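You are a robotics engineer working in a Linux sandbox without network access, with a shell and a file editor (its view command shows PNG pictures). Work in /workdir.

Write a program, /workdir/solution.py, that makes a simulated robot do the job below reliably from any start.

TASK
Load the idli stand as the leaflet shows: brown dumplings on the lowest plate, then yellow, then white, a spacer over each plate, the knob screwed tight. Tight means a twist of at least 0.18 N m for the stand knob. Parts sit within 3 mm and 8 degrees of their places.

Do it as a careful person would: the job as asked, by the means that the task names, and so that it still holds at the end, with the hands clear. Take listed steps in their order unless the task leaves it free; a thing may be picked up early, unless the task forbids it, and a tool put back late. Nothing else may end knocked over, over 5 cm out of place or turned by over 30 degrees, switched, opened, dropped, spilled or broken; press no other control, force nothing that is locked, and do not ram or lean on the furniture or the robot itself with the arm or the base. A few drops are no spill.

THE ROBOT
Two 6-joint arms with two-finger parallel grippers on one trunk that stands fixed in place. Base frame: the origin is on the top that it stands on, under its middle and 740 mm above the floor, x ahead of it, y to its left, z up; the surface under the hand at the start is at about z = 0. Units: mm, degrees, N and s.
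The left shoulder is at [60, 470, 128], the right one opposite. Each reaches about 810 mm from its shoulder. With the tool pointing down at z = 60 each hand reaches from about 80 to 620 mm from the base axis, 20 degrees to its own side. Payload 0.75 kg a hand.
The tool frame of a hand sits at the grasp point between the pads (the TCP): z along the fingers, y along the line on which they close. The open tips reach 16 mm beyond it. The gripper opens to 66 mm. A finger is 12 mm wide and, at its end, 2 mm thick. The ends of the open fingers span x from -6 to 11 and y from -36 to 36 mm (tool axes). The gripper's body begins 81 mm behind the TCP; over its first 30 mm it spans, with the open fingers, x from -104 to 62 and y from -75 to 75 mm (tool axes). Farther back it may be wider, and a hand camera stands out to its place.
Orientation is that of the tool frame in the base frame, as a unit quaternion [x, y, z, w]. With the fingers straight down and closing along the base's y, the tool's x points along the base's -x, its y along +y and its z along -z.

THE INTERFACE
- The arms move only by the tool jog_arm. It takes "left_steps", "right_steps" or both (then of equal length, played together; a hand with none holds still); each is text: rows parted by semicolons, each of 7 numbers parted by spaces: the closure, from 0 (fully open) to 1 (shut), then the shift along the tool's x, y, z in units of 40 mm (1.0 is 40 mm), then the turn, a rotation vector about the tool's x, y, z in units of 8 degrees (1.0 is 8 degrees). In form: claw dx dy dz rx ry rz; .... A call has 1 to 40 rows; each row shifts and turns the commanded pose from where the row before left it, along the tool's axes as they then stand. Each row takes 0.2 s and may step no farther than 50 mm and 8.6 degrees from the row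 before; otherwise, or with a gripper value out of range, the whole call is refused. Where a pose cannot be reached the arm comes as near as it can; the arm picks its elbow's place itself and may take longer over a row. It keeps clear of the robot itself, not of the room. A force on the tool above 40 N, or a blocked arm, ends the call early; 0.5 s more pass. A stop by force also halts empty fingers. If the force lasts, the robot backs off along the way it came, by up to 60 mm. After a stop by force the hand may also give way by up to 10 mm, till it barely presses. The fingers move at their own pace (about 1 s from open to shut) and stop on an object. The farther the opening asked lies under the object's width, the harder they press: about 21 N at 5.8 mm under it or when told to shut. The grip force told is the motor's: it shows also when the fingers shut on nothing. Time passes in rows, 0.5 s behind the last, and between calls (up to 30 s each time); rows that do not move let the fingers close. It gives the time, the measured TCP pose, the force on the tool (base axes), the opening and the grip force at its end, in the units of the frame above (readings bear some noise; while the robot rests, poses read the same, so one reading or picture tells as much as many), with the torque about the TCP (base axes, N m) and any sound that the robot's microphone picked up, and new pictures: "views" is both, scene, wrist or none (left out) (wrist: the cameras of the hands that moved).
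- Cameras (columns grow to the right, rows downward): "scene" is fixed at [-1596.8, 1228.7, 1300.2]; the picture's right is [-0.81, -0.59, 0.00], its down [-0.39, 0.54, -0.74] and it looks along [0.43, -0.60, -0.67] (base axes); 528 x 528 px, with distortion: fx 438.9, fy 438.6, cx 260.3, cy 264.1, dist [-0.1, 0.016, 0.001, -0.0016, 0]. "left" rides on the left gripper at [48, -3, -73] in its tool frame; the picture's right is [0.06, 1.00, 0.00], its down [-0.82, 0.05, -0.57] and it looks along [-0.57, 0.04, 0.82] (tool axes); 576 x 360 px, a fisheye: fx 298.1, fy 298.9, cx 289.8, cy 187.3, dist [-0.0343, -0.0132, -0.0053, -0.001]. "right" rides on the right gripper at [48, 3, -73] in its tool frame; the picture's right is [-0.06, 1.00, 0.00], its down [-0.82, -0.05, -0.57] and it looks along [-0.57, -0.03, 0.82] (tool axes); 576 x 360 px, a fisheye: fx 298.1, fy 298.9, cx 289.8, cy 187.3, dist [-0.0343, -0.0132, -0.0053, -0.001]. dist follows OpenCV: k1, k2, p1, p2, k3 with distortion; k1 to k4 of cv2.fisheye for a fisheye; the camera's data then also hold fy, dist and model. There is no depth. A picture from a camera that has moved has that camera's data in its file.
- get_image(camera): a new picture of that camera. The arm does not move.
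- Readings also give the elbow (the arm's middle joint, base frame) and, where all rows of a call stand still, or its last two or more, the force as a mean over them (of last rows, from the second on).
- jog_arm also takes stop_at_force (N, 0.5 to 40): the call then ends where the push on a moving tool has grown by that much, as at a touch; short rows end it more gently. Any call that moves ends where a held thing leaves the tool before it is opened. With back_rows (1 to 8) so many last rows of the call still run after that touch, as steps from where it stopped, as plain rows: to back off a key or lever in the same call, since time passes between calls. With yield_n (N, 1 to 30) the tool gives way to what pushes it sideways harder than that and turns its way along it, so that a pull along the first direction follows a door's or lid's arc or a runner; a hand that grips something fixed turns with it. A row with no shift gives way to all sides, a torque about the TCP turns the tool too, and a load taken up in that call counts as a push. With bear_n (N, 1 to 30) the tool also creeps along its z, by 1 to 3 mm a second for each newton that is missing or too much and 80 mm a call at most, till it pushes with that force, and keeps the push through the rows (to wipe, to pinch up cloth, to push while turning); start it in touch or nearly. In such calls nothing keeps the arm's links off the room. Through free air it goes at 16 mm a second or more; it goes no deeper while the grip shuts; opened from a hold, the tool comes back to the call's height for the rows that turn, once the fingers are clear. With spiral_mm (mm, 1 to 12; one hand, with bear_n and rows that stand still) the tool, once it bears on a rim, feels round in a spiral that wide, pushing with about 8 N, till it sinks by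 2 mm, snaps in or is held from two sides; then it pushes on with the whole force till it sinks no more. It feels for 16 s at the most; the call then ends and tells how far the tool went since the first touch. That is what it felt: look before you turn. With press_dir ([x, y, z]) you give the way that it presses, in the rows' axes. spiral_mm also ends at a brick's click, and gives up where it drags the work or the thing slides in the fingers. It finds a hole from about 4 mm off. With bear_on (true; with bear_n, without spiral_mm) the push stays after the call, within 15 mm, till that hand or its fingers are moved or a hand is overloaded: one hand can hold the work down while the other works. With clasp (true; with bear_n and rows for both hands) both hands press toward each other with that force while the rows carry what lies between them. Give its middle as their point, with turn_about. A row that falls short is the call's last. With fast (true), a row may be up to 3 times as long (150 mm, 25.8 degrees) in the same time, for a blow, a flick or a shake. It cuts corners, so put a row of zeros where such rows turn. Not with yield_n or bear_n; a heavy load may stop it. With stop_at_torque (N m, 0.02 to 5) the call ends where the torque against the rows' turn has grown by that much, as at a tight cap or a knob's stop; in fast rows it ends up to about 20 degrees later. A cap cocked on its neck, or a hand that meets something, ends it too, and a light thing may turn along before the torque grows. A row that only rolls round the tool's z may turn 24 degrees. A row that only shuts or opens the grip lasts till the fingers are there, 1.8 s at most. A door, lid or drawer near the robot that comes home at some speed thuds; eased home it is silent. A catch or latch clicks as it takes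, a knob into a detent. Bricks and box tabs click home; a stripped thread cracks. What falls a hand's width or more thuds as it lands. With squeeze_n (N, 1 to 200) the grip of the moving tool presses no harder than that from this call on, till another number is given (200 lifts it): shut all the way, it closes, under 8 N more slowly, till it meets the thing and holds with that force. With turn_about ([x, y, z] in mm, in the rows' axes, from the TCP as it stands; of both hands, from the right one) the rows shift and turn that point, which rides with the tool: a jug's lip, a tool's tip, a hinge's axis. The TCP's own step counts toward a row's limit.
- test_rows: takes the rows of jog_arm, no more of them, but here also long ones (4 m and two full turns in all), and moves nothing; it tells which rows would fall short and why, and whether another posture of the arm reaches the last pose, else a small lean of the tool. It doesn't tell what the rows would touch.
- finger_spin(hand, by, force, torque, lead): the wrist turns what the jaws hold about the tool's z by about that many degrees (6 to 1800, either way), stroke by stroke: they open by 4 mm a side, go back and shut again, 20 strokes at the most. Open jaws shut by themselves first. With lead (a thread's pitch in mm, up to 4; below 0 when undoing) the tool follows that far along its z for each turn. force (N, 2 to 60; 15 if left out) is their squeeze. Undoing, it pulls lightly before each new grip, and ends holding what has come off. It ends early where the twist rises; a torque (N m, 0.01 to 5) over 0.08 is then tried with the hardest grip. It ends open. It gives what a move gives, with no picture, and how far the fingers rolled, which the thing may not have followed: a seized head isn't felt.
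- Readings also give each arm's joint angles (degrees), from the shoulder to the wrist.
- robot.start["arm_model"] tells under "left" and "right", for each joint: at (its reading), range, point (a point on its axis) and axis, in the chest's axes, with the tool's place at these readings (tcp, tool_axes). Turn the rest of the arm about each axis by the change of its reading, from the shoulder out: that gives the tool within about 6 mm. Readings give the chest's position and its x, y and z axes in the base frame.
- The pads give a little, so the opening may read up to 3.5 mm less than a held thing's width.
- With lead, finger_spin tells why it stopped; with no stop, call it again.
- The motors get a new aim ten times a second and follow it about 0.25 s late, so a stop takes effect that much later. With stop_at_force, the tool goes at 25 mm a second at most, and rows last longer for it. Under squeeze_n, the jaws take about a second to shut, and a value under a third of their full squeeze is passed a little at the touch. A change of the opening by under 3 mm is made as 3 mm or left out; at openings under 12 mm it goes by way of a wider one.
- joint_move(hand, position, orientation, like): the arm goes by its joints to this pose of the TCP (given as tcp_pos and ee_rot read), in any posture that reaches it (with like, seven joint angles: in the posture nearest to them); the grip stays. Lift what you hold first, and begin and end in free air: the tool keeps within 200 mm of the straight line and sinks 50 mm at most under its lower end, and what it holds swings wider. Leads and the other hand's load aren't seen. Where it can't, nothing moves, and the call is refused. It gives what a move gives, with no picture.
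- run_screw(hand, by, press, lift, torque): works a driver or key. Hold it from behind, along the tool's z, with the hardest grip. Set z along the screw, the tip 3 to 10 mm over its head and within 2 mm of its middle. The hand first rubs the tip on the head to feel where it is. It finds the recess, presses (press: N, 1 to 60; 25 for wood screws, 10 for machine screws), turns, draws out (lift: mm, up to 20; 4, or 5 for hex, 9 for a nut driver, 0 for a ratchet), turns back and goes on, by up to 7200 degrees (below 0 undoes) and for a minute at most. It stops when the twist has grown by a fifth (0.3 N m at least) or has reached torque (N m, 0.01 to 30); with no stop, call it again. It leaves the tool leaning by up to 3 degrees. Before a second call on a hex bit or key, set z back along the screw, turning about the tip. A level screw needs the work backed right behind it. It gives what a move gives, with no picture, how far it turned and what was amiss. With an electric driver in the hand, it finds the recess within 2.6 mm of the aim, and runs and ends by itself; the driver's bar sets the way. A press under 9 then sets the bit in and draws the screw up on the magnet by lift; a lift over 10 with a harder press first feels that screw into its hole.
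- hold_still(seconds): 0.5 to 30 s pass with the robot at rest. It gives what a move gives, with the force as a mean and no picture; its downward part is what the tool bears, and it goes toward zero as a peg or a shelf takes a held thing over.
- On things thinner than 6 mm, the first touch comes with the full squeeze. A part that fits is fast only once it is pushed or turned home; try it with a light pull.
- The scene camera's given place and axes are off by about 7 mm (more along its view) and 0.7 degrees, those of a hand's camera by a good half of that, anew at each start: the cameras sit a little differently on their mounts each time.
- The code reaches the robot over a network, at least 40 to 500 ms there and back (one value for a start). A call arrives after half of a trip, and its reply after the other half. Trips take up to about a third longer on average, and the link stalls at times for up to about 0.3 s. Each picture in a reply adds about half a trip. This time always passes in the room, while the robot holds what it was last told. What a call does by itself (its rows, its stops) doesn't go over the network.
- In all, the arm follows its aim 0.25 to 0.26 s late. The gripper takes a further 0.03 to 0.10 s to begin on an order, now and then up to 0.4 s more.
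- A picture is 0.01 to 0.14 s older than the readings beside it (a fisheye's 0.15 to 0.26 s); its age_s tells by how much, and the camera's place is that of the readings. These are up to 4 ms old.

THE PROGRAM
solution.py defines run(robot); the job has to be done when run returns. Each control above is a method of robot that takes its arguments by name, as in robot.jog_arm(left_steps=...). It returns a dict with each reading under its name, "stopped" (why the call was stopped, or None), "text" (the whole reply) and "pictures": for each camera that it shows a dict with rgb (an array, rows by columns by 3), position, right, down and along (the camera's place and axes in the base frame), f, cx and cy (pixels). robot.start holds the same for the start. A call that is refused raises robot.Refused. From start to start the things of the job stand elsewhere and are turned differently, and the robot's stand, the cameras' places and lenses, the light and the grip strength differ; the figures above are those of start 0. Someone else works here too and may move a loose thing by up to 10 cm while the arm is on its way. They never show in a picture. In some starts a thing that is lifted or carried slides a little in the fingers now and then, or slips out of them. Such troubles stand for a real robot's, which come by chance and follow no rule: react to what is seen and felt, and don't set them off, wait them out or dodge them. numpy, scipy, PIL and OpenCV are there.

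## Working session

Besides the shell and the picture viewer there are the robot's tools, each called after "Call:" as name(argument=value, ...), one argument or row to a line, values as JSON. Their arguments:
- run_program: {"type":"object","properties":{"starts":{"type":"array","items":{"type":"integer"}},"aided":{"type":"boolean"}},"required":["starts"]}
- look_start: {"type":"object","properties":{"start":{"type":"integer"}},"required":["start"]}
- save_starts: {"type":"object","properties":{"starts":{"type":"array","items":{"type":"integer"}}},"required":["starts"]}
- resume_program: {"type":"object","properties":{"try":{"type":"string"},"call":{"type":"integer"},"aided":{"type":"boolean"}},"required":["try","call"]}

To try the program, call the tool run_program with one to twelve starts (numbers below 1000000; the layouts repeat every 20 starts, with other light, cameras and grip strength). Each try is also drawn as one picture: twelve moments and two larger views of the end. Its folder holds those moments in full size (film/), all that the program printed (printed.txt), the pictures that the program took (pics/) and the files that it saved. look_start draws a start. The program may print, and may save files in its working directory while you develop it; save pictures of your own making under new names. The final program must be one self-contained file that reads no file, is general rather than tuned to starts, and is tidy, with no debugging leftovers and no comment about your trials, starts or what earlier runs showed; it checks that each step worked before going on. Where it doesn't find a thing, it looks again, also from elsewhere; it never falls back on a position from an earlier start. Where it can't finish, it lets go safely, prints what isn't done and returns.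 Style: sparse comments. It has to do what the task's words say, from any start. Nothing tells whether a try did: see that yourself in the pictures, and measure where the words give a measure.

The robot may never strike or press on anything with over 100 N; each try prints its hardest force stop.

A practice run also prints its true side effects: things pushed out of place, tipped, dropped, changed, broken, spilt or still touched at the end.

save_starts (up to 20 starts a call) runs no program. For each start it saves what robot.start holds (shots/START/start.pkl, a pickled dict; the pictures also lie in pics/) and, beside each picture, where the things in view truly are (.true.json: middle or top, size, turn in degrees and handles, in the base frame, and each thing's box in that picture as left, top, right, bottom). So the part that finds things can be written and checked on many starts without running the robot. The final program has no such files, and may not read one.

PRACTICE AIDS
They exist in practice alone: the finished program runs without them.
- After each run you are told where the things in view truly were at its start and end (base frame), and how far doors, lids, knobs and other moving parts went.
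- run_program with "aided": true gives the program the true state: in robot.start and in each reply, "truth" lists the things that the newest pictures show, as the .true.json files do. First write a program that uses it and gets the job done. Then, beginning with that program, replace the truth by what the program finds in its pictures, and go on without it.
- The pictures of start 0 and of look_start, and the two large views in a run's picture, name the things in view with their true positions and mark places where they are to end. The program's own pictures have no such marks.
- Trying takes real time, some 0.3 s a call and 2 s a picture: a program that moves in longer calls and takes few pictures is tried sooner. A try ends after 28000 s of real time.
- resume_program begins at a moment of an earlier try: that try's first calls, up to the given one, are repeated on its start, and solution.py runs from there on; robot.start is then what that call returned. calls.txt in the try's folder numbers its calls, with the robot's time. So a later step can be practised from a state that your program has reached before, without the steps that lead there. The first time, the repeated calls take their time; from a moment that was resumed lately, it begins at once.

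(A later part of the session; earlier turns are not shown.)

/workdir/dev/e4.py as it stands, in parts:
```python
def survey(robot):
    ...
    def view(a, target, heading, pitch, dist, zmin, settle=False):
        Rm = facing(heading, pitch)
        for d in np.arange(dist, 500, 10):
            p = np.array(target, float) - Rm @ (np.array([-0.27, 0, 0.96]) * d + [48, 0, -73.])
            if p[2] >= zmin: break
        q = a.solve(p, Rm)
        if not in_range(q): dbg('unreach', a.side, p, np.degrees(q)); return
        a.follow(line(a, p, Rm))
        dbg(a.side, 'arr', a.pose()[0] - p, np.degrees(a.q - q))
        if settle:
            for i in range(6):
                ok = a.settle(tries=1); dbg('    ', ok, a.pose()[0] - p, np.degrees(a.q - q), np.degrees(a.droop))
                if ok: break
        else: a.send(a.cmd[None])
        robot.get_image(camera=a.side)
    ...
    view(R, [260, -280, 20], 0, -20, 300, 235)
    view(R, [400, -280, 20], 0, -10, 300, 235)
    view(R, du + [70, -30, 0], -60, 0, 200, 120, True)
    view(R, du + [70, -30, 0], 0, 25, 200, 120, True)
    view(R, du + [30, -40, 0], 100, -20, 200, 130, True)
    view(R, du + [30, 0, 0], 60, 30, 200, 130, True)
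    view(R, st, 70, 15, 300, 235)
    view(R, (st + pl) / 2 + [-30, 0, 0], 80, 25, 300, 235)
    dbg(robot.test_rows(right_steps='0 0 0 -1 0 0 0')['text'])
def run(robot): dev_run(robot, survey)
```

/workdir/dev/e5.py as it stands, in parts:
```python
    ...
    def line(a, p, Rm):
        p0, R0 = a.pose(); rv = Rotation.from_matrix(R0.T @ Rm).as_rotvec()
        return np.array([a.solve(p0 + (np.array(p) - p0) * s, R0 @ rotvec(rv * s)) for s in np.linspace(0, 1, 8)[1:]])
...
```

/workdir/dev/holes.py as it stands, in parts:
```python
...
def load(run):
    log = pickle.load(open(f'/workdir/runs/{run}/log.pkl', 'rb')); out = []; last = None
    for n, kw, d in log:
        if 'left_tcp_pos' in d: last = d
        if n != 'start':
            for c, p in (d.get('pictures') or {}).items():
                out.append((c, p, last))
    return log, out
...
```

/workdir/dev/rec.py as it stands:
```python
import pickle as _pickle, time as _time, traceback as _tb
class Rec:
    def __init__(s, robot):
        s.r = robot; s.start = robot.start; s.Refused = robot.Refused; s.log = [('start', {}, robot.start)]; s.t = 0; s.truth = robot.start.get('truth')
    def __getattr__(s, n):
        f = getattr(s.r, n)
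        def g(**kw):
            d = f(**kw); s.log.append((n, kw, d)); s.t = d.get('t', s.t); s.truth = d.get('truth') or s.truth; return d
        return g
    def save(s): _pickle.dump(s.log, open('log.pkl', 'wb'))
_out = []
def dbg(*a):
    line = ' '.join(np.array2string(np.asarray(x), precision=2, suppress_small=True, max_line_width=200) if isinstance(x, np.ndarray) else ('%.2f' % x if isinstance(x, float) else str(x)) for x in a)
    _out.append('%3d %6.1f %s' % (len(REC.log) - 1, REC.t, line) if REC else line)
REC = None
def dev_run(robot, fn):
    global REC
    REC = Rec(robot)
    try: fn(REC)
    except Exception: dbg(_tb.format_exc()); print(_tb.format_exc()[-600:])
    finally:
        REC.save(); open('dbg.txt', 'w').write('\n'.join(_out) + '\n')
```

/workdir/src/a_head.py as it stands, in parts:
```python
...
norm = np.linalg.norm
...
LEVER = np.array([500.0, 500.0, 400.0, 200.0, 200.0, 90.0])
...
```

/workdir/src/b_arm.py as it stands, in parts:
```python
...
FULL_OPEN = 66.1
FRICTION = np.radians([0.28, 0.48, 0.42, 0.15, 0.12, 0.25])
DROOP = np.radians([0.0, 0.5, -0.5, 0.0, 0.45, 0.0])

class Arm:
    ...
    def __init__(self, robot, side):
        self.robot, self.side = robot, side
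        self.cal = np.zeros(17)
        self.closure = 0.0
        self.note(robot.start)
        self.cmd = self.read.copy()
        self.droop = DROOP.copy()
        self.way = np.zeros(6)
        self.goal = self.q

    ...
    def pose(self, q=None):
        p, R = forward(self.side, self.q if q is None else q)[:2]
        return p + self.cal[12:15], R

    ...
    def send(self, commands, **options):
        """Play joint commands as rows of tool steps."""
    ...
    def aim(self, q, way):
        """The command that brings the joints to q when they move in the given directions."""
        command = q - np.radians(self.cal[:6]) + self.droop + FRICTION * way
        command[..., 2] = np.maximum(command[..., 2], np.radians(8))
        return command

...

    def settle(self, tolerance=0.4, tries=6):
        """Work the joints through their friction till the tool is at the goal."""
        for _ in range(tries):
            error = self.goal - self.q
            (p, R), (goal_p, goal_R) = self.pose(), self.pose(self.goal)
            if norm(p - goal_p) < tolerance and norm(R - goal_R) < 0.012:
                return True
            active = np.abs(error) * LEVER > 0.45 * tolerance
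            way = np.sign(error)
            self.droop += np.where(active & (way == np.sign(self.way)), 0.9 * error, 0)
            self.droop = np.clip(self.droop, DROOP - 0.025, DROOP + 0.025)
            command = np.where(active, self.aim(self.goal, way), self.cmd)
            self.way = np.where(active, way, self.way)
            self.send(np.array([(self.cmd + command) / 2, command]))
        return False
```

Call:
run_program(
  starts=[15],
)

```text
start 15: the program ran to its end; ended at 380 s after 386 calls; force stops 0; side effects: none; picture: runs/006_start15/film.png
truly, at the start (base frame, mm): idli stand middle [380.0, -63.0, 92.0], turned -90.0 degrees; idli plate middle [299.0, 113.0, 18.0], turned -90.0 degrees; brass spacer middle [475.0, -233.0, 15.0], turned -90.0 degrees; brown dumpling middle [268.0, -250.0, 23.0], turned -90.0 degrees; brown dumpling middle [337.0, -325.0, 23.0], turned -90.0 degrees; brown dumpling middle [406.0, -400.0, 23.0], turned -90.0 degrees; idli plate middle [299.0, 277.0, 18.0], turned -90.0 degrees; brass spacer middle [475.0, -288.0, 15.0], turned -90.0 degrees; yellow dumpling middle [337.0, -250.0, 23.0], turned -90.0 degrees; yellow dumpling middle [406.0, -325.0, 23.0], turned -90.0 degrees; yellow dumpling middle [268.0, -400.0, 23.0], turned -90.0 degrees; idli plate middle [441.0, 195.0, 18.0], turned -90.0 degrees; brass spacer middle [475.0, -343.0, 15.0], turned -90.0 degrees; white dumpling middle [406.0, -250.0, 23.0], turned -90.0 degrees; white dumpling middle [268.0, -325.0, 23.0], turned -90.0 degrees; white dumpling middle [337.0, -400.0, 23.0], turned -90.0 degrees
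truly, at the end (base frame, mm): idli stand middle [380.0, -63.0, 92.0], turned -90.0 degrees; idli plate middle [299.0, 113.0, 18.0], turned -90.0 degrees; brass spacer middle [475.0, -233.0, 15.0], turned -90.0 degrees; brown dumpling middle [268.0, -250.0, 23.0], turned -90.0 degrees; brown dumpling middle [337.0, -325.0, 23.0], turned -90.0 degrees; brown dumpling middle [406.0, -400.0, 23.0], turned -90.0 degrees; idli plate middle [299.0, 277.0, 18.0], turned -90.0 degrees; yellow dumpling middle [337.0, -250.0, 23.0], turned -90.0 degrees; yellow dumpling middle [406.0, -325.0, 23.0], turned -90.0 degrees; yellow dumpling middle [268.0, -400.0, 23.0], turned -90.0 degrees; idli plate middle [441.0, 195.0, 18.0], turned -90.0 degrees; white dumpling middle [406.0, -250.0, 23.0], turned -90.0 degrees; white dumpling middle [268.0, -325.0, 23.0], turned -90.0 degrees; white dumpling middle [337.0, -400.0, 23.0], turned -90.0 degrees; green tray middle [370.0, 195.0, 7.0], turned -90.0 degrees; leaflet middle [621.0, -85.0, 133.0], turned -90.0 degrees
```

```bash
cd /workdir; python3 - <<'E'
import pickle,numpy as np,cv2
o=pickle.load(open('runs/006_start15/id.pkl','rb'))
im=np.full((640,1200,3),255,np.uint8)
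for j in range(6):
    r=[x for x in o if x[0]==j]; ox,oy=200+400*(j%3),160+320*(j//3); b=np.mean([x[3][j] for x in r])
    P=lambda s,v:(int(ox+s*130),int(oy-v*130))
    cv2.line(im,P(-1.2,-1.2),P(1.2,1.2),(200,200,200)); cv2.putText(im,'j%d mean %.2f'%(j,b),(ox-190,oy-130),0,0.5,(0,0,0))
    for k,col in ((2,(0,0,255)),(3,(255,0,0))):
        cv2.polylines(im,[np.array([P(x[1],x[k][j]-b) for x in r])],False,col,1,cv2.LINE_AA)
    oth=np.array([x[3] for x in r]); print(j,oth.std(0).round(2))
cv2.imwrite('tmp/m.png',im)
E
```

```text
0 [0.63 0.12 0.19 0.14 0.28 0.16]
1 [0.04 0.4  0.12 0.1  0.22 0.07]
2 [0.03 0.09 0.64 0.13 0.19 0.08]
3 [0.03 0.04 0.09 0.68 0.13 0.07]
4 [0.03 0.03 0.1  0.13 0.71 0.06]
5 [0.03 0.06 0.17 0.16 0.25 0.63]
```

View /workdir/tmp/m.png

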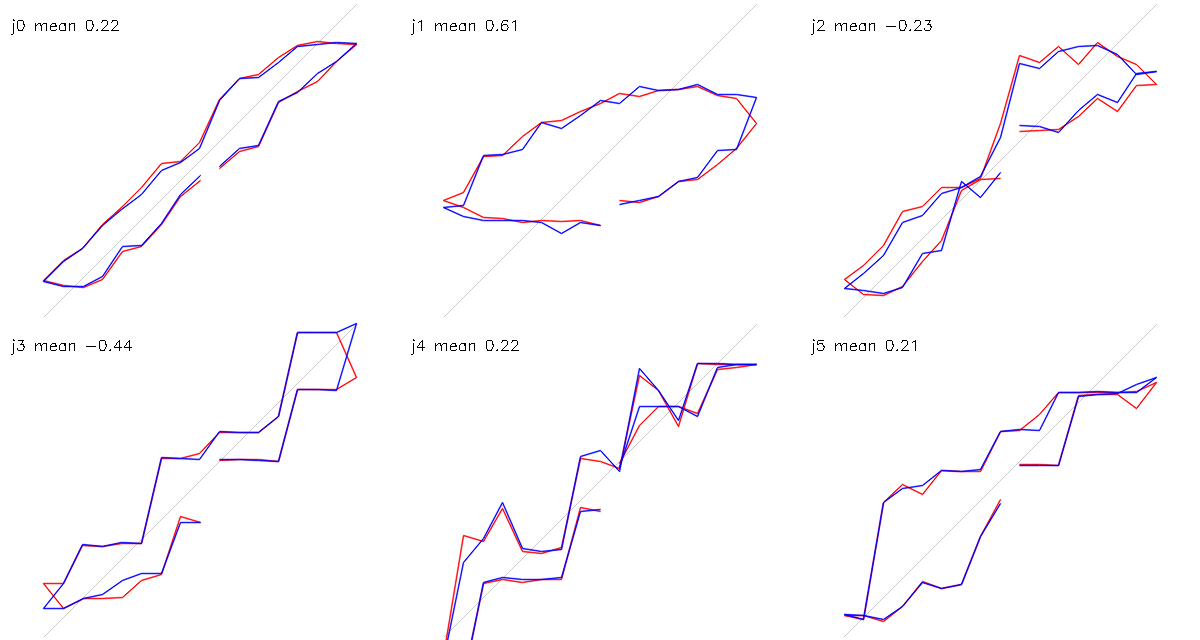

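```bash
cd /workdir; python3 - <<'E'
import pickle,numpy as np
np.set_printoptions(precision=2,suppress=True,linewidth=170)
log=pickle.load(open('runs/006_start15/log.pkl','rb'))
for n,k,d in log[-50:-20]:
    print(d['t'],k['right_steps'][-17:],d['right_tcp_pos'],d['right_ee_rot'],d['right_joint angles'],d['right_ft_force'])
print(log[-1][2]['text'][-400:])
E
```

```text
331.8 0 0.00000 0.01875 [328.7, -44.6, 242.9] [-0.466, 0.86, 0.099, 0.183] [57.8, 12.3, 0.0, 74.4, -0.4, 69.2, 0.9] [-1.4, -1.5, 0.0]
332.8 0 0.00000 0.00000 [328.7, -44.6, 242.9] [-0.466, 0.86, 0.099, 0.184] [57.8, 12.3, 0.0, 74.4, -0.4, 69.2, 0.9] [-0.4, -2.0, -1.8]
333.8 -0.00000 -0.01875 [328.7, -44.6, 243.0] [-0.466, 0.86, 0.1, 0.183] [57.8, 12.3, 0.0, 74.4, -0.4, 69.2, 1.0] [0.1, -1.5, -1.2]
334.7 0 0.00000 0.00000 [328.8, -44.6, 243.1] [-0.466, 0.86, 0.1, 0.183] [57.8, 12.3, 0.0, 74.4, -0.4, 69.2, 1.0] [-1.1, -2.4, -1.1]
335.7  0.00000 -0.01875 [328.8, -44.6, 243.1] [-0.466, 0.86, 0.1, 0.183] [57.8, 12.3, 0.0, 74.4, -0.4, 69.3, 1.0] [-0.9, -1.3, -0.7]
336.7 0 0.00000 0.00000 [328.8, -44.6, 243.2] [-0.466, 0.86, 0.1, 0.183] [57.8, 12.3, 0.0, 74.4, -0.4, 69.3, 1.0] [-1.3, -2.2, -0.8]
337.6 -0.00000 -0.01875 [328.5, -45.4, 243.0] [-0.466, 0.86, 0.099, 0.182] [57.8, 12.3, 0.0, 74.4, -0.4, 69.5, 1.0] [-1.4, -2.4, -1.2]
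338.6 0 0.00000 0.00000 [328.5, -45.3, 243.1] [-0.466, 0.86, 0.099, 0.182] [57.8, 12.3, 0.0, 74.3, -0.4, 69.5, 1.0] [-1.6, -2.1, -2.0]
339.5  0.00000 -0.01875 [328.6, -45.3, 243.2] [-0.466, 0.86, 0.099, 0.182] [57.8, 12.3, 0.0, 74.3, -0.4, 69.5, 1.0] [0.2, 0.2, 0.1]
340.5 0 0.00000 0.00000 [328.6, -45.3, 243.2] [-0.466, 0.86, 0.099, 0.182] [57.8, 12.3, 0.0, 74.3, -0.4, 69.5, 1.0] [-0.1, 0.5, -0.2]
341.5 -0.00000 -0.01875 [328.6, -45.3, 243.2] [-0.466, 0.86, 0.099, 0.182] [57.8, 12.3, 0.0, 74.3, -0.4, 69.5, 1.0] [-0.4, 0.7, -0.7]
342.5 0 0.00000 0.00000 [328.6, -45.3, 243.2] [-0.466, 0.86, 0.099, 0.182] [57.8, 12.3, 0.0, 74.3, -0.4, 69.5, 1.0] [-0.1, 0.4, -0.6]
343.5 -0.00000 -0.01875 [329.1, -45.6, 243.3] [-0.467, 0.859, 0.098, 0.183] [57.8, 12.3, 0.0, 74.3, -0.5, 69.4, 0.8] [0.1, -0.3, 0.4]
344.4 0 0.00000 0.00000 [329.2, -45.6, 243.3] [-0.468, 0.859, 0.098, 0.183] [57.8, 12.3, 0.0, 74.3, -0.5, 69.4, 0.7] [0.1, -0.3, 0.6]
345.4  0.00000 -0.01875 [329.2, -45.6, 243.4] [-0.468, 0.859, 0.098, 0.183] [57.8, 12.3, 0.0, 74.3, -0.5, 69.4, 0.7] [-0.5, -0.5, -0.3]
346.4 0 0.00000 0.00000 [329.2, -45.5, 243.4] [-0.468, 0.859, 0.098, 0.183] [57.8, 12.3, 0.0, 74.3, -0.5, 69.4, 0.7] [-0.5, -0.9, -0.5]
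347.4 -0.00000 -0.01875 [329.2, -45.5, 243.4] [-0.469, 0.859, 0.097, 0.184] [57.8, 12.3, 0.0, 74.3, -0.5, 69.4, 0.6] [0.4, 1.7, 1.1]
348.3 0 0.00000 0.00000 [329.2, -45.5, 243.4] [-0.469, 0.859, 0.097, 0.184] [57.8, 12.3, 0.0, 74.3, -0.5, 69.4, 0.6] [0.4, 1.8, 0.8]
349.3  0.00000 -0.01875 [328.8, -46.1, 243.1] [-0.471, 0.858, 0.096, 0.182] [57.8, 12.3, 0.0, 74.3, -0.5, 69.7, 0.3] [-3.2, -4.2, -3.3]
350.3 0 0.00000 0.00000 [328.7, -46.1, 243.2] [-0.471, 0.858, 0.096, 0.182] [57.8, 12.4, 0.0, 74.3, -0.5, 69.7, 0.3] [-3.4, -3.7, -2.8]
351.2 -0.00000 -0.01875 [328.8, -46.1, 243.4] [-0.471, 0.858, 0.096, 0.182] [57.8, 12.4, 0.0, 74.2, -0.5, 69.7, 0.3] [-2.2, -3.6, -2.9]
352.2 0 0.00000 0.00000 [328.9, -46.0, 243.5] [-0.471, 0.858, 0.096, 0.182] [57.8, 12.4, 0.0, 74.2, -0.5, 69.7, 0.3] [-3.1, -4.1, -2.4]
353.2  0.00000 -0.01875 [328.9, -45.9, 243.6] [-0.471, 0.858, 0.096, 0.182] [57.8, 12.4, 0.0, 74.2, -0.5, 69.7, 0.3] [-3.3, -2.9, -1.2]
354.2 0 0.00000 0.00000 [328.9, -45.9, 243.7] [-0.471, 0.858, 0.096, 0.182] [57.8, 12.4, 0.0, 74.2, -0.5, 69.7, 0.3] [-3.7, -3.4, -2.1]
355.1 -0.00000 -0.01875 [329.7, -46.0, 243.5] [-0.472, 0.857, 0.095, 0.183] [57.8, 12.4, 0.0, 74.1, -0.7, 69.7, 0.2] [-1.4, -2.1, -0.9]
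356.1 0 0.00000 0.00000 [329.7, -45.9, 243.6] [-0.472, 0.857, 0.094, 0.183] [57.8, 12.4, 0.0, 74.1, -0.7, 69.7, 0.2] [-1.4, -2.5, -1.5]
357.1  0.00000 -0.01875 [329.7, -45.8, 243.7] [-0.472, 0.857, 0.094, 0.183] [57.8, 12.4, 0.0, 74.1, -0.7, 69.7, 0.2] [-1.2, -2.2, -0.5]
358.1 0 0.00000 0.00000 [329.7, -45.8, 243.8] [-0.472, 0.857, 0.095, 0.184] [57.8, 12.4, 0.0, 74.1, -0.7, 69.7, 0.2] [-1.0, -2.7, -1.3]
359.1 -0.00000 -0.01875 [329.7, -45.7, 243.8] [-0.473, 0.857, 0.095, 0.184] [57.8, 12.4, 0.0, 74.1, -0.7, 69.7, 0.2] [0.7, 0.7, 1.2]
360.1 0 0.00000 0.00000 [329.7, -45.7, 243.8] [-0.473, 0.857, 0.095, 0.184] [57.8, 12.4, 0.0, 74.1, -0.7, 69.7, 0.2] [0.9, 0.5, 0.9]
1.3, -2.2, -1.5]
right_mean force: [-1.01, -1.32, -1.1]
right_moment: [0.05, -0.07, 0.08]
right_gripper_width: 66.0
right_grasp_force: 0.0
right_joint angles: [57.8, 12.4, 0.0, 74.1, -0.5, 69.7, 0.2]
right_elbow: [124.9, -366.2, 407.9]
right joints allow a turn about the tool's z of: [170.0, -170.0]
chest position: [-0.0, -0.0, 128.0]
chest axes: [[1.0, 0.0, 0.0], [0.0, 1.0, 0.0], [0.0, 0.0, 1.0]]
```

```bash
cd /workdir
python3 - <<'E'
import re
s=open('src/b_arm.py').read()
s=s.replace('''FRICTION = np.radians([0.28, 0.48, 0.42, 0.15, 0.12, 0.25])
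DROOP = np.radians([0.0, 0.5, -0.5, 0.0, 0.45, 0.0])''','''FRICTION = np.radians([0.22, 0.48, 0.34, 0.15, 0.10, 0.22])''')
s=s.replace("        self.droop = DROOP.copy()\n","").replace(" + self.droop + FRICTION"," + FRICTION")
a=s.index('    def settle')
s=s[:a]+'''    def learn(self, moved, gain):
        """The commanded pose isn't told: infer it from where the joints came to rest."""
        lag = self.read - self.cmd
        self.cmd = self.cmd + gain * np.where(moved, lag + FRICTION * self.way, lag - np.clip(lag, -FRICTION, FRICTION))

    def settle(self, tolerance=0.7, tries=8):
        """Work the joints through their friction till the tool is at the goal."""
        for _ in range(tries):
            (p, R), (goal_p, goal_R) = self.pose(), self.pose(self.goal)
            if norm((p - goal_p) * [1, 1, 0.6]) < tolerance and norm(R - goal_R) < 0.02:
                return True
            error = self.goal - self.q
            active = np.abs(error) * LEVER > 0.5 * tolerance
            self.way = np.where(active, np.sign(error), 0)
            self.send(self.aim(self.goal, self.way)[None])
            self.learn(active, 0.45)
        return False

'''
open('src/b_arm.py','w').write(s)
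s=open('dev/e4.py').read()
s=s.replace("        dbg(a.side, 'arr'","        a.learn(np.abs(a.way) > 0.9, 0.4)\n        dbg(a.side, 'arr'").replace(", np.degrees(a.droop))",")").replace("range(6)","range(9)")
s=s.replace("    dbg(robot.test_rows(right_steps='0 0 0 -1 0 0 0')['text'])\n","")
open('dev/e4.py','w').write(s)
E
cat src/a_head.py src/b_arm.py dev/rec.py dev/e4.py > solution.py; python3 -c "import solution"
```

```text
(no output)
```

Call:
run_program(
  starts=[1,3,5,7,8,13,15,18],
  aided=true,
)

```text
start 1: the program ran to its end; ended at 77 s after 68 calls; force stops 0; side effects: none; picture: runs/007_start1/film.png
truly, at the start (base frame, mm): idli stand middle [352.0, -76.0, 92.0], turned -106.0 degrees; idli plate middle [299.0, 113.0, 18.0], turned -90.0 degrees; brass spacer middle [475.0, -233.0, 15.0], turned -90.0 degrees; brown dumpling middle [268.0, -250.0, 23.0], turned -90.0 degrees; brown dumpling middle [337.0, -325.0, 23.0], turned -90.0 degrees; brown dumpling middle [406.0, -400.0, 23.0], turned -90.0 degrees; idli plate middle [299.0, 277.0, 18.0], turned -90.0 degrees; brass spacer middle [475.0, -288.0, 15.0], turned -90.0 degrees; yellow dumpling middle [337.0, -250.0, 23.0], turned -90.0 degrees; yellow dumpling middle [406.0, -325.0, 23.0], turned -90.0 degrees; yellow dumpling middle [268.0, -400.0, 23.0], turned -90.0 degrees; idli plate middle [441.0, 195.0, 18.0], turned -90.0 degrees; brass spacer middle [475.0, -343.0, 15.0], turned -90.0 degrees; white dumpling middle [406.0, -250.0, 23.0], turned -90.0 degrees; white dumpling middle [268.0, -325.0, 23.0], turned -90.0 degrees; white dumpling middle [337.0, -400.0, 23.0], turned -90.0 degrees
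truly, at the end (base frame, mm): idli stand middle [352.0, -76.0, 92.0], turned -106.0 degrees; idli plate middle [299.0, 113.0, 18.0], turned -90.0 degrees; brass spacer middle [475.0, -233.0, 15.0], turned -90.0 degrees; brown dumpling middle [337.0, -325.0, 23.0], turned -90.0 degrees; brown dumpling middle [406.0, -400.0, 23.0], turned -90.0 degrees; idli plate middle [299.0, 277.0, 18.0], turned -90.0 degrees; brass spacer middle [475.0, -288.0, 15.0], turned -90.0 degrees; yellow dumpling middle [337.0, -250.0, 23.0], turned -90.0 degrees; yellow dumpling middle [406.0, -325.0, 23.0], turned -90.0 degrees; idli plate middle [441.0, 195.0, 18.0], turned -90.0 degrees; white dumpling middle [406.0, -250.0, 23.0], turned -90.0 degrees; white dumpling middle [337.0, -400.0, 23.0], turned -90.0 degrees; stand knob middle [475.0, -408.0, 16.0], turned -90.0 degrees; green tray middle [370.0, 195.0, 7.0], turned -90.0 degrees; blue tray middle [370.0, -325.0, 7.0], turned -90.0 degrees; leaflet middle [621.0, -85.0, 133.0], turned -90.0 degrees

start 3: the program ran to its end; ended at 77 s after 66 calls; force stops 0; side effects: none; picture: runs/007_start3/film.png
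truly, at the start (base frame, mm): idli stand middle [400.0, -3.0, 92.0], turned -71.0 degrees; idli plate middle [302.0, 184.0, 18.0], turned -89.0 degrees; brass spacer middle [475.0, -133.0, 15.0], turned -90.0 degrees; brown dumpling middle [268.0, -150.0, 23.0], turned -90.0 degrees; brown dumpling middle [337.0, -225.0, 23.0], turned -90.0 degrees; brown dumpling middle [406.0, -300.0, 23.0], turned -90.0 degrees; idli plate middle [299.0, 348.0, 18.0], turned -89.0 degrees; brass spacer middle [475.0, -188.0, 15.0], turned -90.0 degrees; yellow dumpling middle [337.0, -150.0, 23.0], turned -90.0 degrees; yellow dumpling middle [406.0, -225.0, 23.0], turned -90.0 degrees; yellow dumpling middle [268.0, -300.0, 23.0], turned -90.0 degrees; idli plate middle [442.0, 268.0, 18.0], turned -89.0 degrees; brass spacer middle [475.0, -243.0, 15.0], turned -90.0 degrees; white dumpling middle [406.0, -150.0, 23.0], turned -90.0 degrees; white dumpling middle [268.0, -225.0, 23.0], turned -90.0 degrees; white dumpling middle [337.0, -300.0, 23.0], turned -90.0 degrees
truly, at the end (base frame, mm): idli stand middle [400.0, -3.0, 92.0], turned -71.0 degrees; idli plate middle [302.0, 184.0, 18.0], turned -89.0 degrees; brass spacer middle [475.0, -133.0, 15.0], turned -90.0 degrees; brown dumpling middle [268.0, -150.0, 23.0], turned -90.0 degrees; brown dumpling middle [337.0, -225.0, 23.0], turned -90.0 degrees; brown dumpling middle [406.0, -300.0, 23.0], turned -90.0 degrees; idli plate middle [299.0, 348.0, 18.0], turned -89.0 degrees; yellow dumpling middle [337.0, -150.0, 23.0], turned -90.0 degrees; yellow dumpling middle [406.0, -225.0, 23.0], turned -90.0 degrees; yellow dumpling middle [268.0, -300.0, 23.0], turned -90.0 degrees; idli plate middle [442.0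, 268.0, 18.0], turned -89.0 degrees; brass spacer middle [475.0, -243.0, 15.0], turned -90.0 degrees; white dumpling middle [406.0, -150.0, 23.0], turned -90.0 degrees; white dumpling middle [268.0, -225.0, 23.0], turned -90.0 degrees; white dumpling middle [337.0, -300.0, 23.0], turned -90.0 degrees; stand knob middle [475.0, -308.0, 16.0], turned -90.0 degrees

start 5: the program ran to its end; ended at 81 s after 64 calls; force stops 0; side effects: none; picture: runs/007_start5/film.png
truly, at the start (base frame, mm): idli stand middle [327.0, -14.0, 92.0], turned -101.0 degrees; idli plate middle [299.0, 213.0, 18.0], turned -90.0 degrees; brass spacer middle [466.0, -141.0, 15.0], turned -88.0 degrees; brown dumpling middle [260.0, -167.0, 23.0], turned -88.0 degrees; brown dumpling middle [331.0, -239.0, 23.0], turned -88.0 degrees; brown dumpling middle [403.0, -311.0, 23.0], turned -88.0 degrees; idli plate middle [299.0, 377.0, 18.0], turned -90.0 degrees; brass spacer middle [468.0, -196.0, 15.0], turned -88.0 degrees; yellow dumpling middle [328.0, -164.0, 23.0], turned -88.0 degrees; yellow dumpling middle [400.0, -236.0, 23.0], turned -88.0 degrees; yellow dumpling middle [266.0, -317.0, 23.0], turned -88.0 degrees; idli plate middle [441.0, 295.0, 18.0], turned -90.0 degrees; brass spacer middle [470.0, -251.0, 15.0], turned -88.0 degrees; white dumpling middle [397.0, -161.0, 23.0], turned -88.0 degrees; white dumpling middle [263.0, -242.0, 23.0], turned -88.0 degrees; white dumpling middle [335.0, -314.0, 23.0], turned -88.0 degrees
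truly, at the end (base frame, mm): idli stand middle [327.0, -14.0, 92.0], turned -101.0 degrees; idli plate middle [299.0, 213.0, 18.0], turned -90.0 degrees; brass spacer middle [466.0, -141.0, 15.0], turned -88.0 degrees; brown dumpling middle [260.0, -167.0, 23.0], turned -88.0 degrees; brown dumpling middle [331.0, -239.0, 23.0], turned -88.0 degrees; brown dumpling middle [403.0, -311.0, 23.0], turned -88.0 degrees; idli plate middle [299.0, 377.0, 18.0], turned -90.0 degrees; brass spacer middle [468.0, -196.0, 15.0], turned -88.0 degrees; yellow dumpling middle [328.0, -164.0, 23.0], turned -88.0 degrees; yellow dumpling middle [400.0, -236.0, 23.0], turned -88.0 degrees; yellow dumpling middle [266.0, -317.0, 23.0], turned -88.0 degrees; idli plate middle [441.0, 295.0, 18.0], turned -90.0 degrees; brass spacer middle [470.0, -251.0, 15.0], turned -88.0 degrees; white dumpling middle [397.0, -161.0, 23.0], turned -88.0 degrees; white dumpling middle [263.0, -242.0, 23.0], turned -88.0 degrees; white dumpling middle [335.0, -314.0, 23.0], turned -88.0 degrees

start 7: the program ran to its end; ended at 79 s after 63 calls; force stops 0; side effects: none; picture: runs/007_start7/film.png
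truly, at the start (base frame, mm): idli stand middle [308.0, -72.0, 92.0], turned -87.0 degrees; idli plate middle [249.0, 113.0, 18.0], turned -90.0 degrees; brown dumpling middle [216.0, -250.0, 23.0], turned -90.0 degrees; brown dumpling middle [285.0, -324.0, 23.0], turned -90.0 degrees; brown dumpling middle [355.0, -399.0, 23.0], turned -90.0 degrees; idli plate middle [249.0, 277.0, 18.0], turned -90.0 degrees; yellow dumpling middle [285.0, -249.0, 23.0], turned -90.0 degrees; yellow dumpling middle [354.0, -324.0, 23.0], turned -90.0 degrees; yellow dumpling middle [217.0, -400.0, 23.0], turned -90.0 degrees; idli plate middle [391.0, 195.0, 18.0], turned -90.0 degrees; brass spacer middle [423.0, -341.0, 15.0], turned -90.0 degrees; white dumpling middle [354.0, -249.0, 23.0], turned -90.0 degrees; white dumpling middle [216.0, -325.0, 23.0], turned -90.0 degrees; white dumpling middle [286.0, -399.0, 23.0], turned -90.0 degrees; stand knob middle [424.0, -406.0, 16.0], turned -90.0 degrees; blue tray middle [318.0, -324.0, 7.0], turned -90.0 degrees
truly, at the end (base frame, mm): idli stand middle [308.0, -72.0, 92.0], turned -87.0 degrees; idli plate middle [249.0, 113.0, 18.0], turned -90.0 degrees; brass spacer middle [422.0, -231.0, 15.0], turned -90.0 degrees; brown dumpling middle [216.0, -250.0, 23.0], turned -90.0 degrees; brown dumpling middle [285.0, -324.0, 23.0], turned -90.0 degrees; brown dumpling middle [355.0, -399.0, 23.0], turned -90.0 degrees; idli plate middle [249.0, 277.0, 18.0], turned -90.0 degrees; brass spacer middle [423.0, -286.0, 15.0], turned -90.0 degrees; yellow dumpling middle [285.0, -249.0, 23.0], turned -90.0 degrees; yellow dumpling middle [354.0, -324.0, 23.0], turned -90.0 degrees; yellow dumpling middle [217.0, -400.0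, 23.0], turned -90.0 degrees; idli plate middle [391.0, 195.0, 18.0], turned -90.0 degrees; brass spacer middle [423.0, -341.0, 15.0], turned -90.0 degrees; white dumpling middle [354.0, -249.0, 23.0], turned -90.0 degrees; white dumpling middle [216.0, -325.0, 23.0], turned -90.0 degrees; white dumpling middle [286.0, -399.0, 23.0], turned -90.0 degrees

start 8: the program ran to its end; ended at 82 s after 65 calls; force stops 0; side effects: none; picture: runs/007_start8/film.png
truly, at the start (base frame, mm): idli stand middle [327.0, -74.0, 92.0], turned -88.0 degrees; idli plate middle [249.0, 113.0, 18.0], turned -90.0 degrees; brass spacer middle [425.0, -233.0, 15.0], turned -90.0 degrees; brown dumpling middle [218.0, -250.0, 23.0], turned -90.0 degrees; brown dumpling middle [287.0, -325.0, 23.0], turned -90.0 degrees; brown dumpling middle [356.0, -400.0, 23.0], turned -90.0 degrees; idli plate middle [249.0, 277.0, 18.0], turned -90.0 degrees; brass spacer middle [425.0, -288.0, 15.0], turned -90.0 degrees; yellow dumpling middle [287.0, -250.0, 23.0], turned -90.0 degrees; yellow dumpling middle [356.0, -325.0, 23.0], turned -90.0 degrees; yellow dumpling middle [218.0, -400.0, 23.0], turned -90.0 degrees; idli plate middle [391.0, 195.0, 18.0], turned -90.0 degrees; brass spacer middle [425.0, -343.0, 15.0], turned -90.0 degrees; white dumpling middle [356.0, -250.0, 23.0], turned -90.0 degrees; white dumpling middle [218.0, -325.0, 23.0], turned -90.0 degrees; white dumpling middle [287.0, -400.0, 23.0], turned -90.0 degrees
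truly, at the end (base frame, mm): idli stand middle [327.0, -74.0, 92.0], turned -88.0 degrees; idli plate middle [249.0, 113.0, 18.0], turned -90.0 degrees; brass spacer middle [425.0, -233.0, 15.0], turned -90.0 degrees; brown dumpling middle [287.0, -325.0, 23.0], turned -90.0 degrees; brown dumpling middle [356.0, -400.0, 23.0], turned -90.0 degrees; idli plate middle [249.0, 277.0, 18.0], turned -90.0 degrees; brass spacer middle [425.0, -288.0, 15.0], turned -90.0 degrees; yellow dumpling middle [287.0, -250.0, 23.0], turned -90.0 degrees; yellow dumpling middle [356.0, -325.0, 23.0], turned -90.0 degrees; yellow dumpling middle [218.0, -400.0, 23.0], turned -90.0 degrees; idli plate middle [391.0, 195.0, 18.0], turned -90.0 degrees; white dumpling middle [356.0, -250.0, 23.0], turned -90.0 degrees; white dumpling middle [218.0, -325.0, 23.0], turned -90.0 degrees; white dumpling middle [287.0, -400.0, 23.0], turned -90.0 degrees; stand knob middle [425.0, -408.0, 16.0], turned -90.0 degrees; green tray middle [320.0, 195.0, 7.0], turned -90.0 degrees

start 13: the program ran to its end; ended at 80 s after 66 calls; force stops 0; side effects: none; picture: runs/007_start13/film.png
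truly, at the start (base frame, mm): idli stand middle [313.0, 34.0, 92.0], turned -114.0 degrees; idli plate middle [251.0, 229.0, 18.0], turned -89.0 degrees; brass spacer middle [420.0, -121.0, 15.0], turned -91.0 degrees; brown dumpling middle [213.0, -134.0, 23.0], turned -91.0 degrees; brown dumpling middle [280.0, -210.0, 23.0], turned -91.0 degrees; brown dumpling middle [347.0, -287.0, 23.0], turned -91.0 degrees; idli plate middle [248.0, 393.0, 18.0], turned -89.0 degrees; brass spacer middle [419.0, -176.0, 15.0], turned -91.0 degrees; yellow dumpling middle [282.0, -135.0, 23.0], turned -91.0 degrees; yellow dumpling middle [349.0, -212.0, 23.0], turned -91.0 degrees; yellow dumpling middle [209.0, -284.0, 23.0], turned -91.0 degrees; idli plate middle [392.0, 313.0, 18.0], turned -89.0 degrees; brass spacer middle [418.0, -231.0, 15.0], turned -91.0 degrees; white dumpling middle [351.0, -137.0, 23.0], turned -91.0 degrees; white dumpling middle [211.0, -209.0, 23.0], turned -91.0 degrees; white dumpling middle [278.0, -285.0, 23.0], turned -91.0 degrees
truly, at the end (base frame, mm): idli stand middle [313.0, 34.0, 92.0], turned -114.0 degrees; idli plate middle [251.0, 229.0, 18.0], turned -89.0 degrees; brass spacer middle [420.0, -121.0, 15.0], turned -91.0 degrees; brown dumpling middle [213.0, -134.0, 23.0], turned -91.0 degrees; brown dumpling middle [280.0, -210.0, 23.0], turned -91.0 degrees; brown dumpling middle [347.0, -287.0, 23.0], turned -91.0 degrees; idli plate middle [248.0, 393.0, 18.0], turned -89.0 degrees; brass spacer middle [419.0, -176.0, 15.0], turned -91.0 degrees; yellow dumpling middle [282.0, -135.0, 23.0], turned -91.0 degrees; yellow dumpling middle [349.0, -212.0, 23.0], turned -91.0 degrees; idli plate middle [392.0,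 313.0, 18.0], turned -89.0 degrees; white dumpling middle [351.0, -137.0, 23.0], turned -91.0 degrees; white dumpling middle [278.0, -285.0, 23.0], turned -91.0 degrees; stand knob middle [416.0, -296.0, 16.0], turned -91.0 degrees; green tray middle [320.0, 312.0, 7.0], turned -89.0 degrees; blue tray middle [313.0, -211.0, 7.0], turned -91.0 degrees

start 15: the program ran to its end; ended at 100 s after 77 calls; force stops 0; side effects: none; picture: runs/007_start15/film.png
truly, at the start (base frame, mm): idli stand middle [380.0, -63.0, 92.0], turned -90.0 degrees; idli plate middle [299.0, 113.0, 18.0], turned -90.0 degrees; brass spacer middle [475.0, -233.0, 15.0], turned -90.0 degrees; brown dumpling middle [268.0, -250.0, 23.0], turned -90.0 degrees; brown dumpling middle [337.0, -325.0, 23.0], turned -90.0 degrees; brown dumpling middle [406.0, -400.0, 23.0], turned -90.0 degrees; idli plate middle [299.0, 277.0, 18.0], turned -90.0 degrees; brass spacer middle [475.0, -288.0, 15.0], turned -90.0 degrees; yellow dumpling middle [337.0, -250.0, 23.0], turned -90.0 degrees; yellow dumpling middle [406.0, -325.0, 23.0], turned -90.0 degrees; yellow dumpling middle [268.0, -400.0, 23.0], turned -90.0 degrees; idli plate middle [441.0, 195.0, 18.0], turned -90.0 degrees; brass spacer middle [475.0, -343.0, 15.0], turned -90.0 degrees; white dumpling middle [406.0, -250.0, 23.0], turned -90.0 degrees; white dumpling middle [268.0, -325.0, 23.0], turned -90.0 degrees; white dumpling middle [337.0, -400.0, 23.0], turned -90.0 degrees
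truly, at the end (base frame, mm): idli stand middle [320.0, -64.0, 92.0], turned -97.0 degrees; idli plate middle [299.0, 113.0, 18.0], turned -90.0 degrees; brass spacer middle [475.0, -233.0, 15.0], turned -90.0 degrees; brown dumpling middle [268.0, -250.0, 23.0], turned -90.0 degrees; brown dumpling middle [337.0, -325.0, 23.0], turned -90.0 degrees; brown dumpling middle [406.0, -400.0, 23.0], turned -90.0 degrees; idli plate middle [299.0, 277.0, 18.0], turned -90.0 degrees; brass spacer middle [475.0, -288.0, 15.0], turned -90.0 degrees; yellow dumpling middle [337.0, -250.0, 23.0], turned -90.0 degrees; yellow dumpling middle [406.0, -325.0, 23.0], turned -90.0 degrees; yellow dumpling middle [268.0, -400.0, 23.0], turned -90.0 degrees; idli plate middle [441.0, 195.0, 18.0], turned -90.0 degrees; brass spacer middle [475.0, -343.0, 15.0], turned -90.0 degrees; white dumpling middle [406.0, -250.0, 23.0], turned -90.0 degrees; white dumpling middle [337.0, -400.0, 23.0], turned -90.0 degrees; stand knob middle [475.0, -408.0, 16.0], turned -90.0 degrees

start 18: the program ran to its end; ended at 76 s after 66 calls; force stops 0; side effects: none; picture: runs/007_start18/film.png
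truly, at the start (base frame, mm): idli stand middle [281.0, -51.0, 92.0], turned -108.0 degrees; idli plate middle [250.0, 165.0, 18.0], turned -89.0 degrees; brass spacer middle [416.0, -207.0, 15.0], turned -89.0 degrees; brown dumpling middle [209.0, -229.0, 23.0], turned -89.0 degrees; brown dumpling middle [280.0, -303.0, 23.0], turned -89.0 degrees; brown dumpling middle [351.0, -376.0, 23.0], turned -89.0 degrees; idli plate middle [246.0, 329.0, 18.0], turned -89.0 degrees; brass spacer middle [417.0, -262.0, 15.0], turned -89.0 degrees; yellow dumpling middle [278.0, -228.0, 23.0], turned -89.0 degrees; yellow dumpling middle [349.0, -301.0, 23.0], turned -89.0 degrees; yellow dumpling middle [213.0, -379.0, 23.0], turned -89.0 degrees; idli plate middle [390.0, 250.0, 18.0], turned -89.0 degrees; brass spacer middle [419.0, -317.0, 15.0], turned -89.0 degrees; white dumpling middle [347.0, -226.0, 23.0], turned -89.0 degrees; white dumpling middle [211.0, -304.0, 23.0], turned -89.0 degrees; white dumpling middle [282.0, -378.0, 23.0], turned -89.0 degrees
truly, at the end (base frame, mm): idli stand middle [281.0, -51.0, 92.0], turned -108.0 degrees; idli plate middle [250.0, 165.0, 18.0], turned -89.0 degrees; brass spacer middle [416.0, -207.0, 15.0], turned -89.0 degrees; brown dumpling middle [209.0, -229.0, 23.0], turned -89.0 degrees; brown dumpling middle [280.0, -303.0, 23.0], turned -89.0 degrees; brown dumpling middle [351.0, -376.0, 23.0], turned -89.0 degrees; idli plate middle [246.0, 329.0, 18.0], turned -89.0 degrees; brass spacer middle [417.0, -262.0, 15.0], turned -89.0 degrees; yellow dumpling middle [278.0, -228.0, 23.0], turned -89.0 degrees; yellow dumpling middle [349.0, -301.0, 23.0], turned -89.0 degrees; yellow dumpling middle [213.0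, -379.0, 23.0], turned -89.0 degrees; idli plate middle [390.0, 250.0, 18.0], turned -89.0 degrees; brass spacer middle [419.0, -317.0, 15.0], turned -89.0 degrees; white dumpling middle [347.0, -226.0, 23.0], turned -89.0 degrees; white dumpling middle [211.0, -304.0, 23.0], turned -89.0 degrees; white dumpling middle [282.0, -378.0, 23.0], turned -89.0 degrees
```

```bash
cd /workdir
python3 - <<'E'
import pickle,glob,re,numpy as np,cv2
log=pickle.load(open('runs/007_start15/log.pkl','rb')); prev=None
for i,(n,k,d) in enumerate(log):
    if 'left_tcp_pos' in d: last=d
    for t in d.get('truth') or []:
        if t['name']=='idli stand' and (t['centre'],t['yaw'],t['tilt'])!=prev:
            prev=(t['centre'],t['yaw'],t['tilt']); print(i,n,last['t'],prev,[(x[2]['left_tcp_pos'],x[2]['right_tcp_pos']) for x in log[max(0,i-3):i+1] if 'left_tcp_pos' in x[2]])
cnt=[];arr=[]
for f in glob.glob('runs/007*/dbg.txt'):
    n=0
    for l in open(f):
        if 'arr' in l: n=0; arr.append([float(x) for x in re.search(r'\[(.*?)\]',l).group(1).split()])
        if 'False' in l: n+=1
        if 'True' in l: cnt.append(n)
        if 'unreach' in l: print(l)
print(np.bincount(cnt),len(cnt),np.std(arr,0),np.abs(arr).max(0))
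ims=[d['pictures'][k['camera']]['rgb'] for n,k,d in log if n=='get_image']
ims=[cv2.resize(i,None,fx=0.66,fy=0.66,interpolation=cv2.INTER_AREA) for i in ims]
cv2.imwrite('tmp/m.png',np.vstack([np.hstack(ims[i:i+4]) for i in range(0,16,4)])[:,:,::-1])
E
```

```text
0 start 0.0 ([380.0, -63.0, 92.0], -90.0, 0) [([287.1, 4.0, 214.0], [308.1, -283.4, 335.9])]
72 jog_arm 95.8 ([320.0, -64.0, 92.0], -97.0, 0) [([245.9, 331.1, 252.4], [331.3, -386.5, 129.8]), ([245.9, 331.1, 252.4], [331.6, -386.8, 130.3]), ([245.9, 331.2, 252.4], [349.5, -153.1, 234.2])]
[ 5 20  8 11  3  3  3  5  4] 62 [1.05231004 1.39815181 1.98017266] [3.62 4.22 5.24]
```

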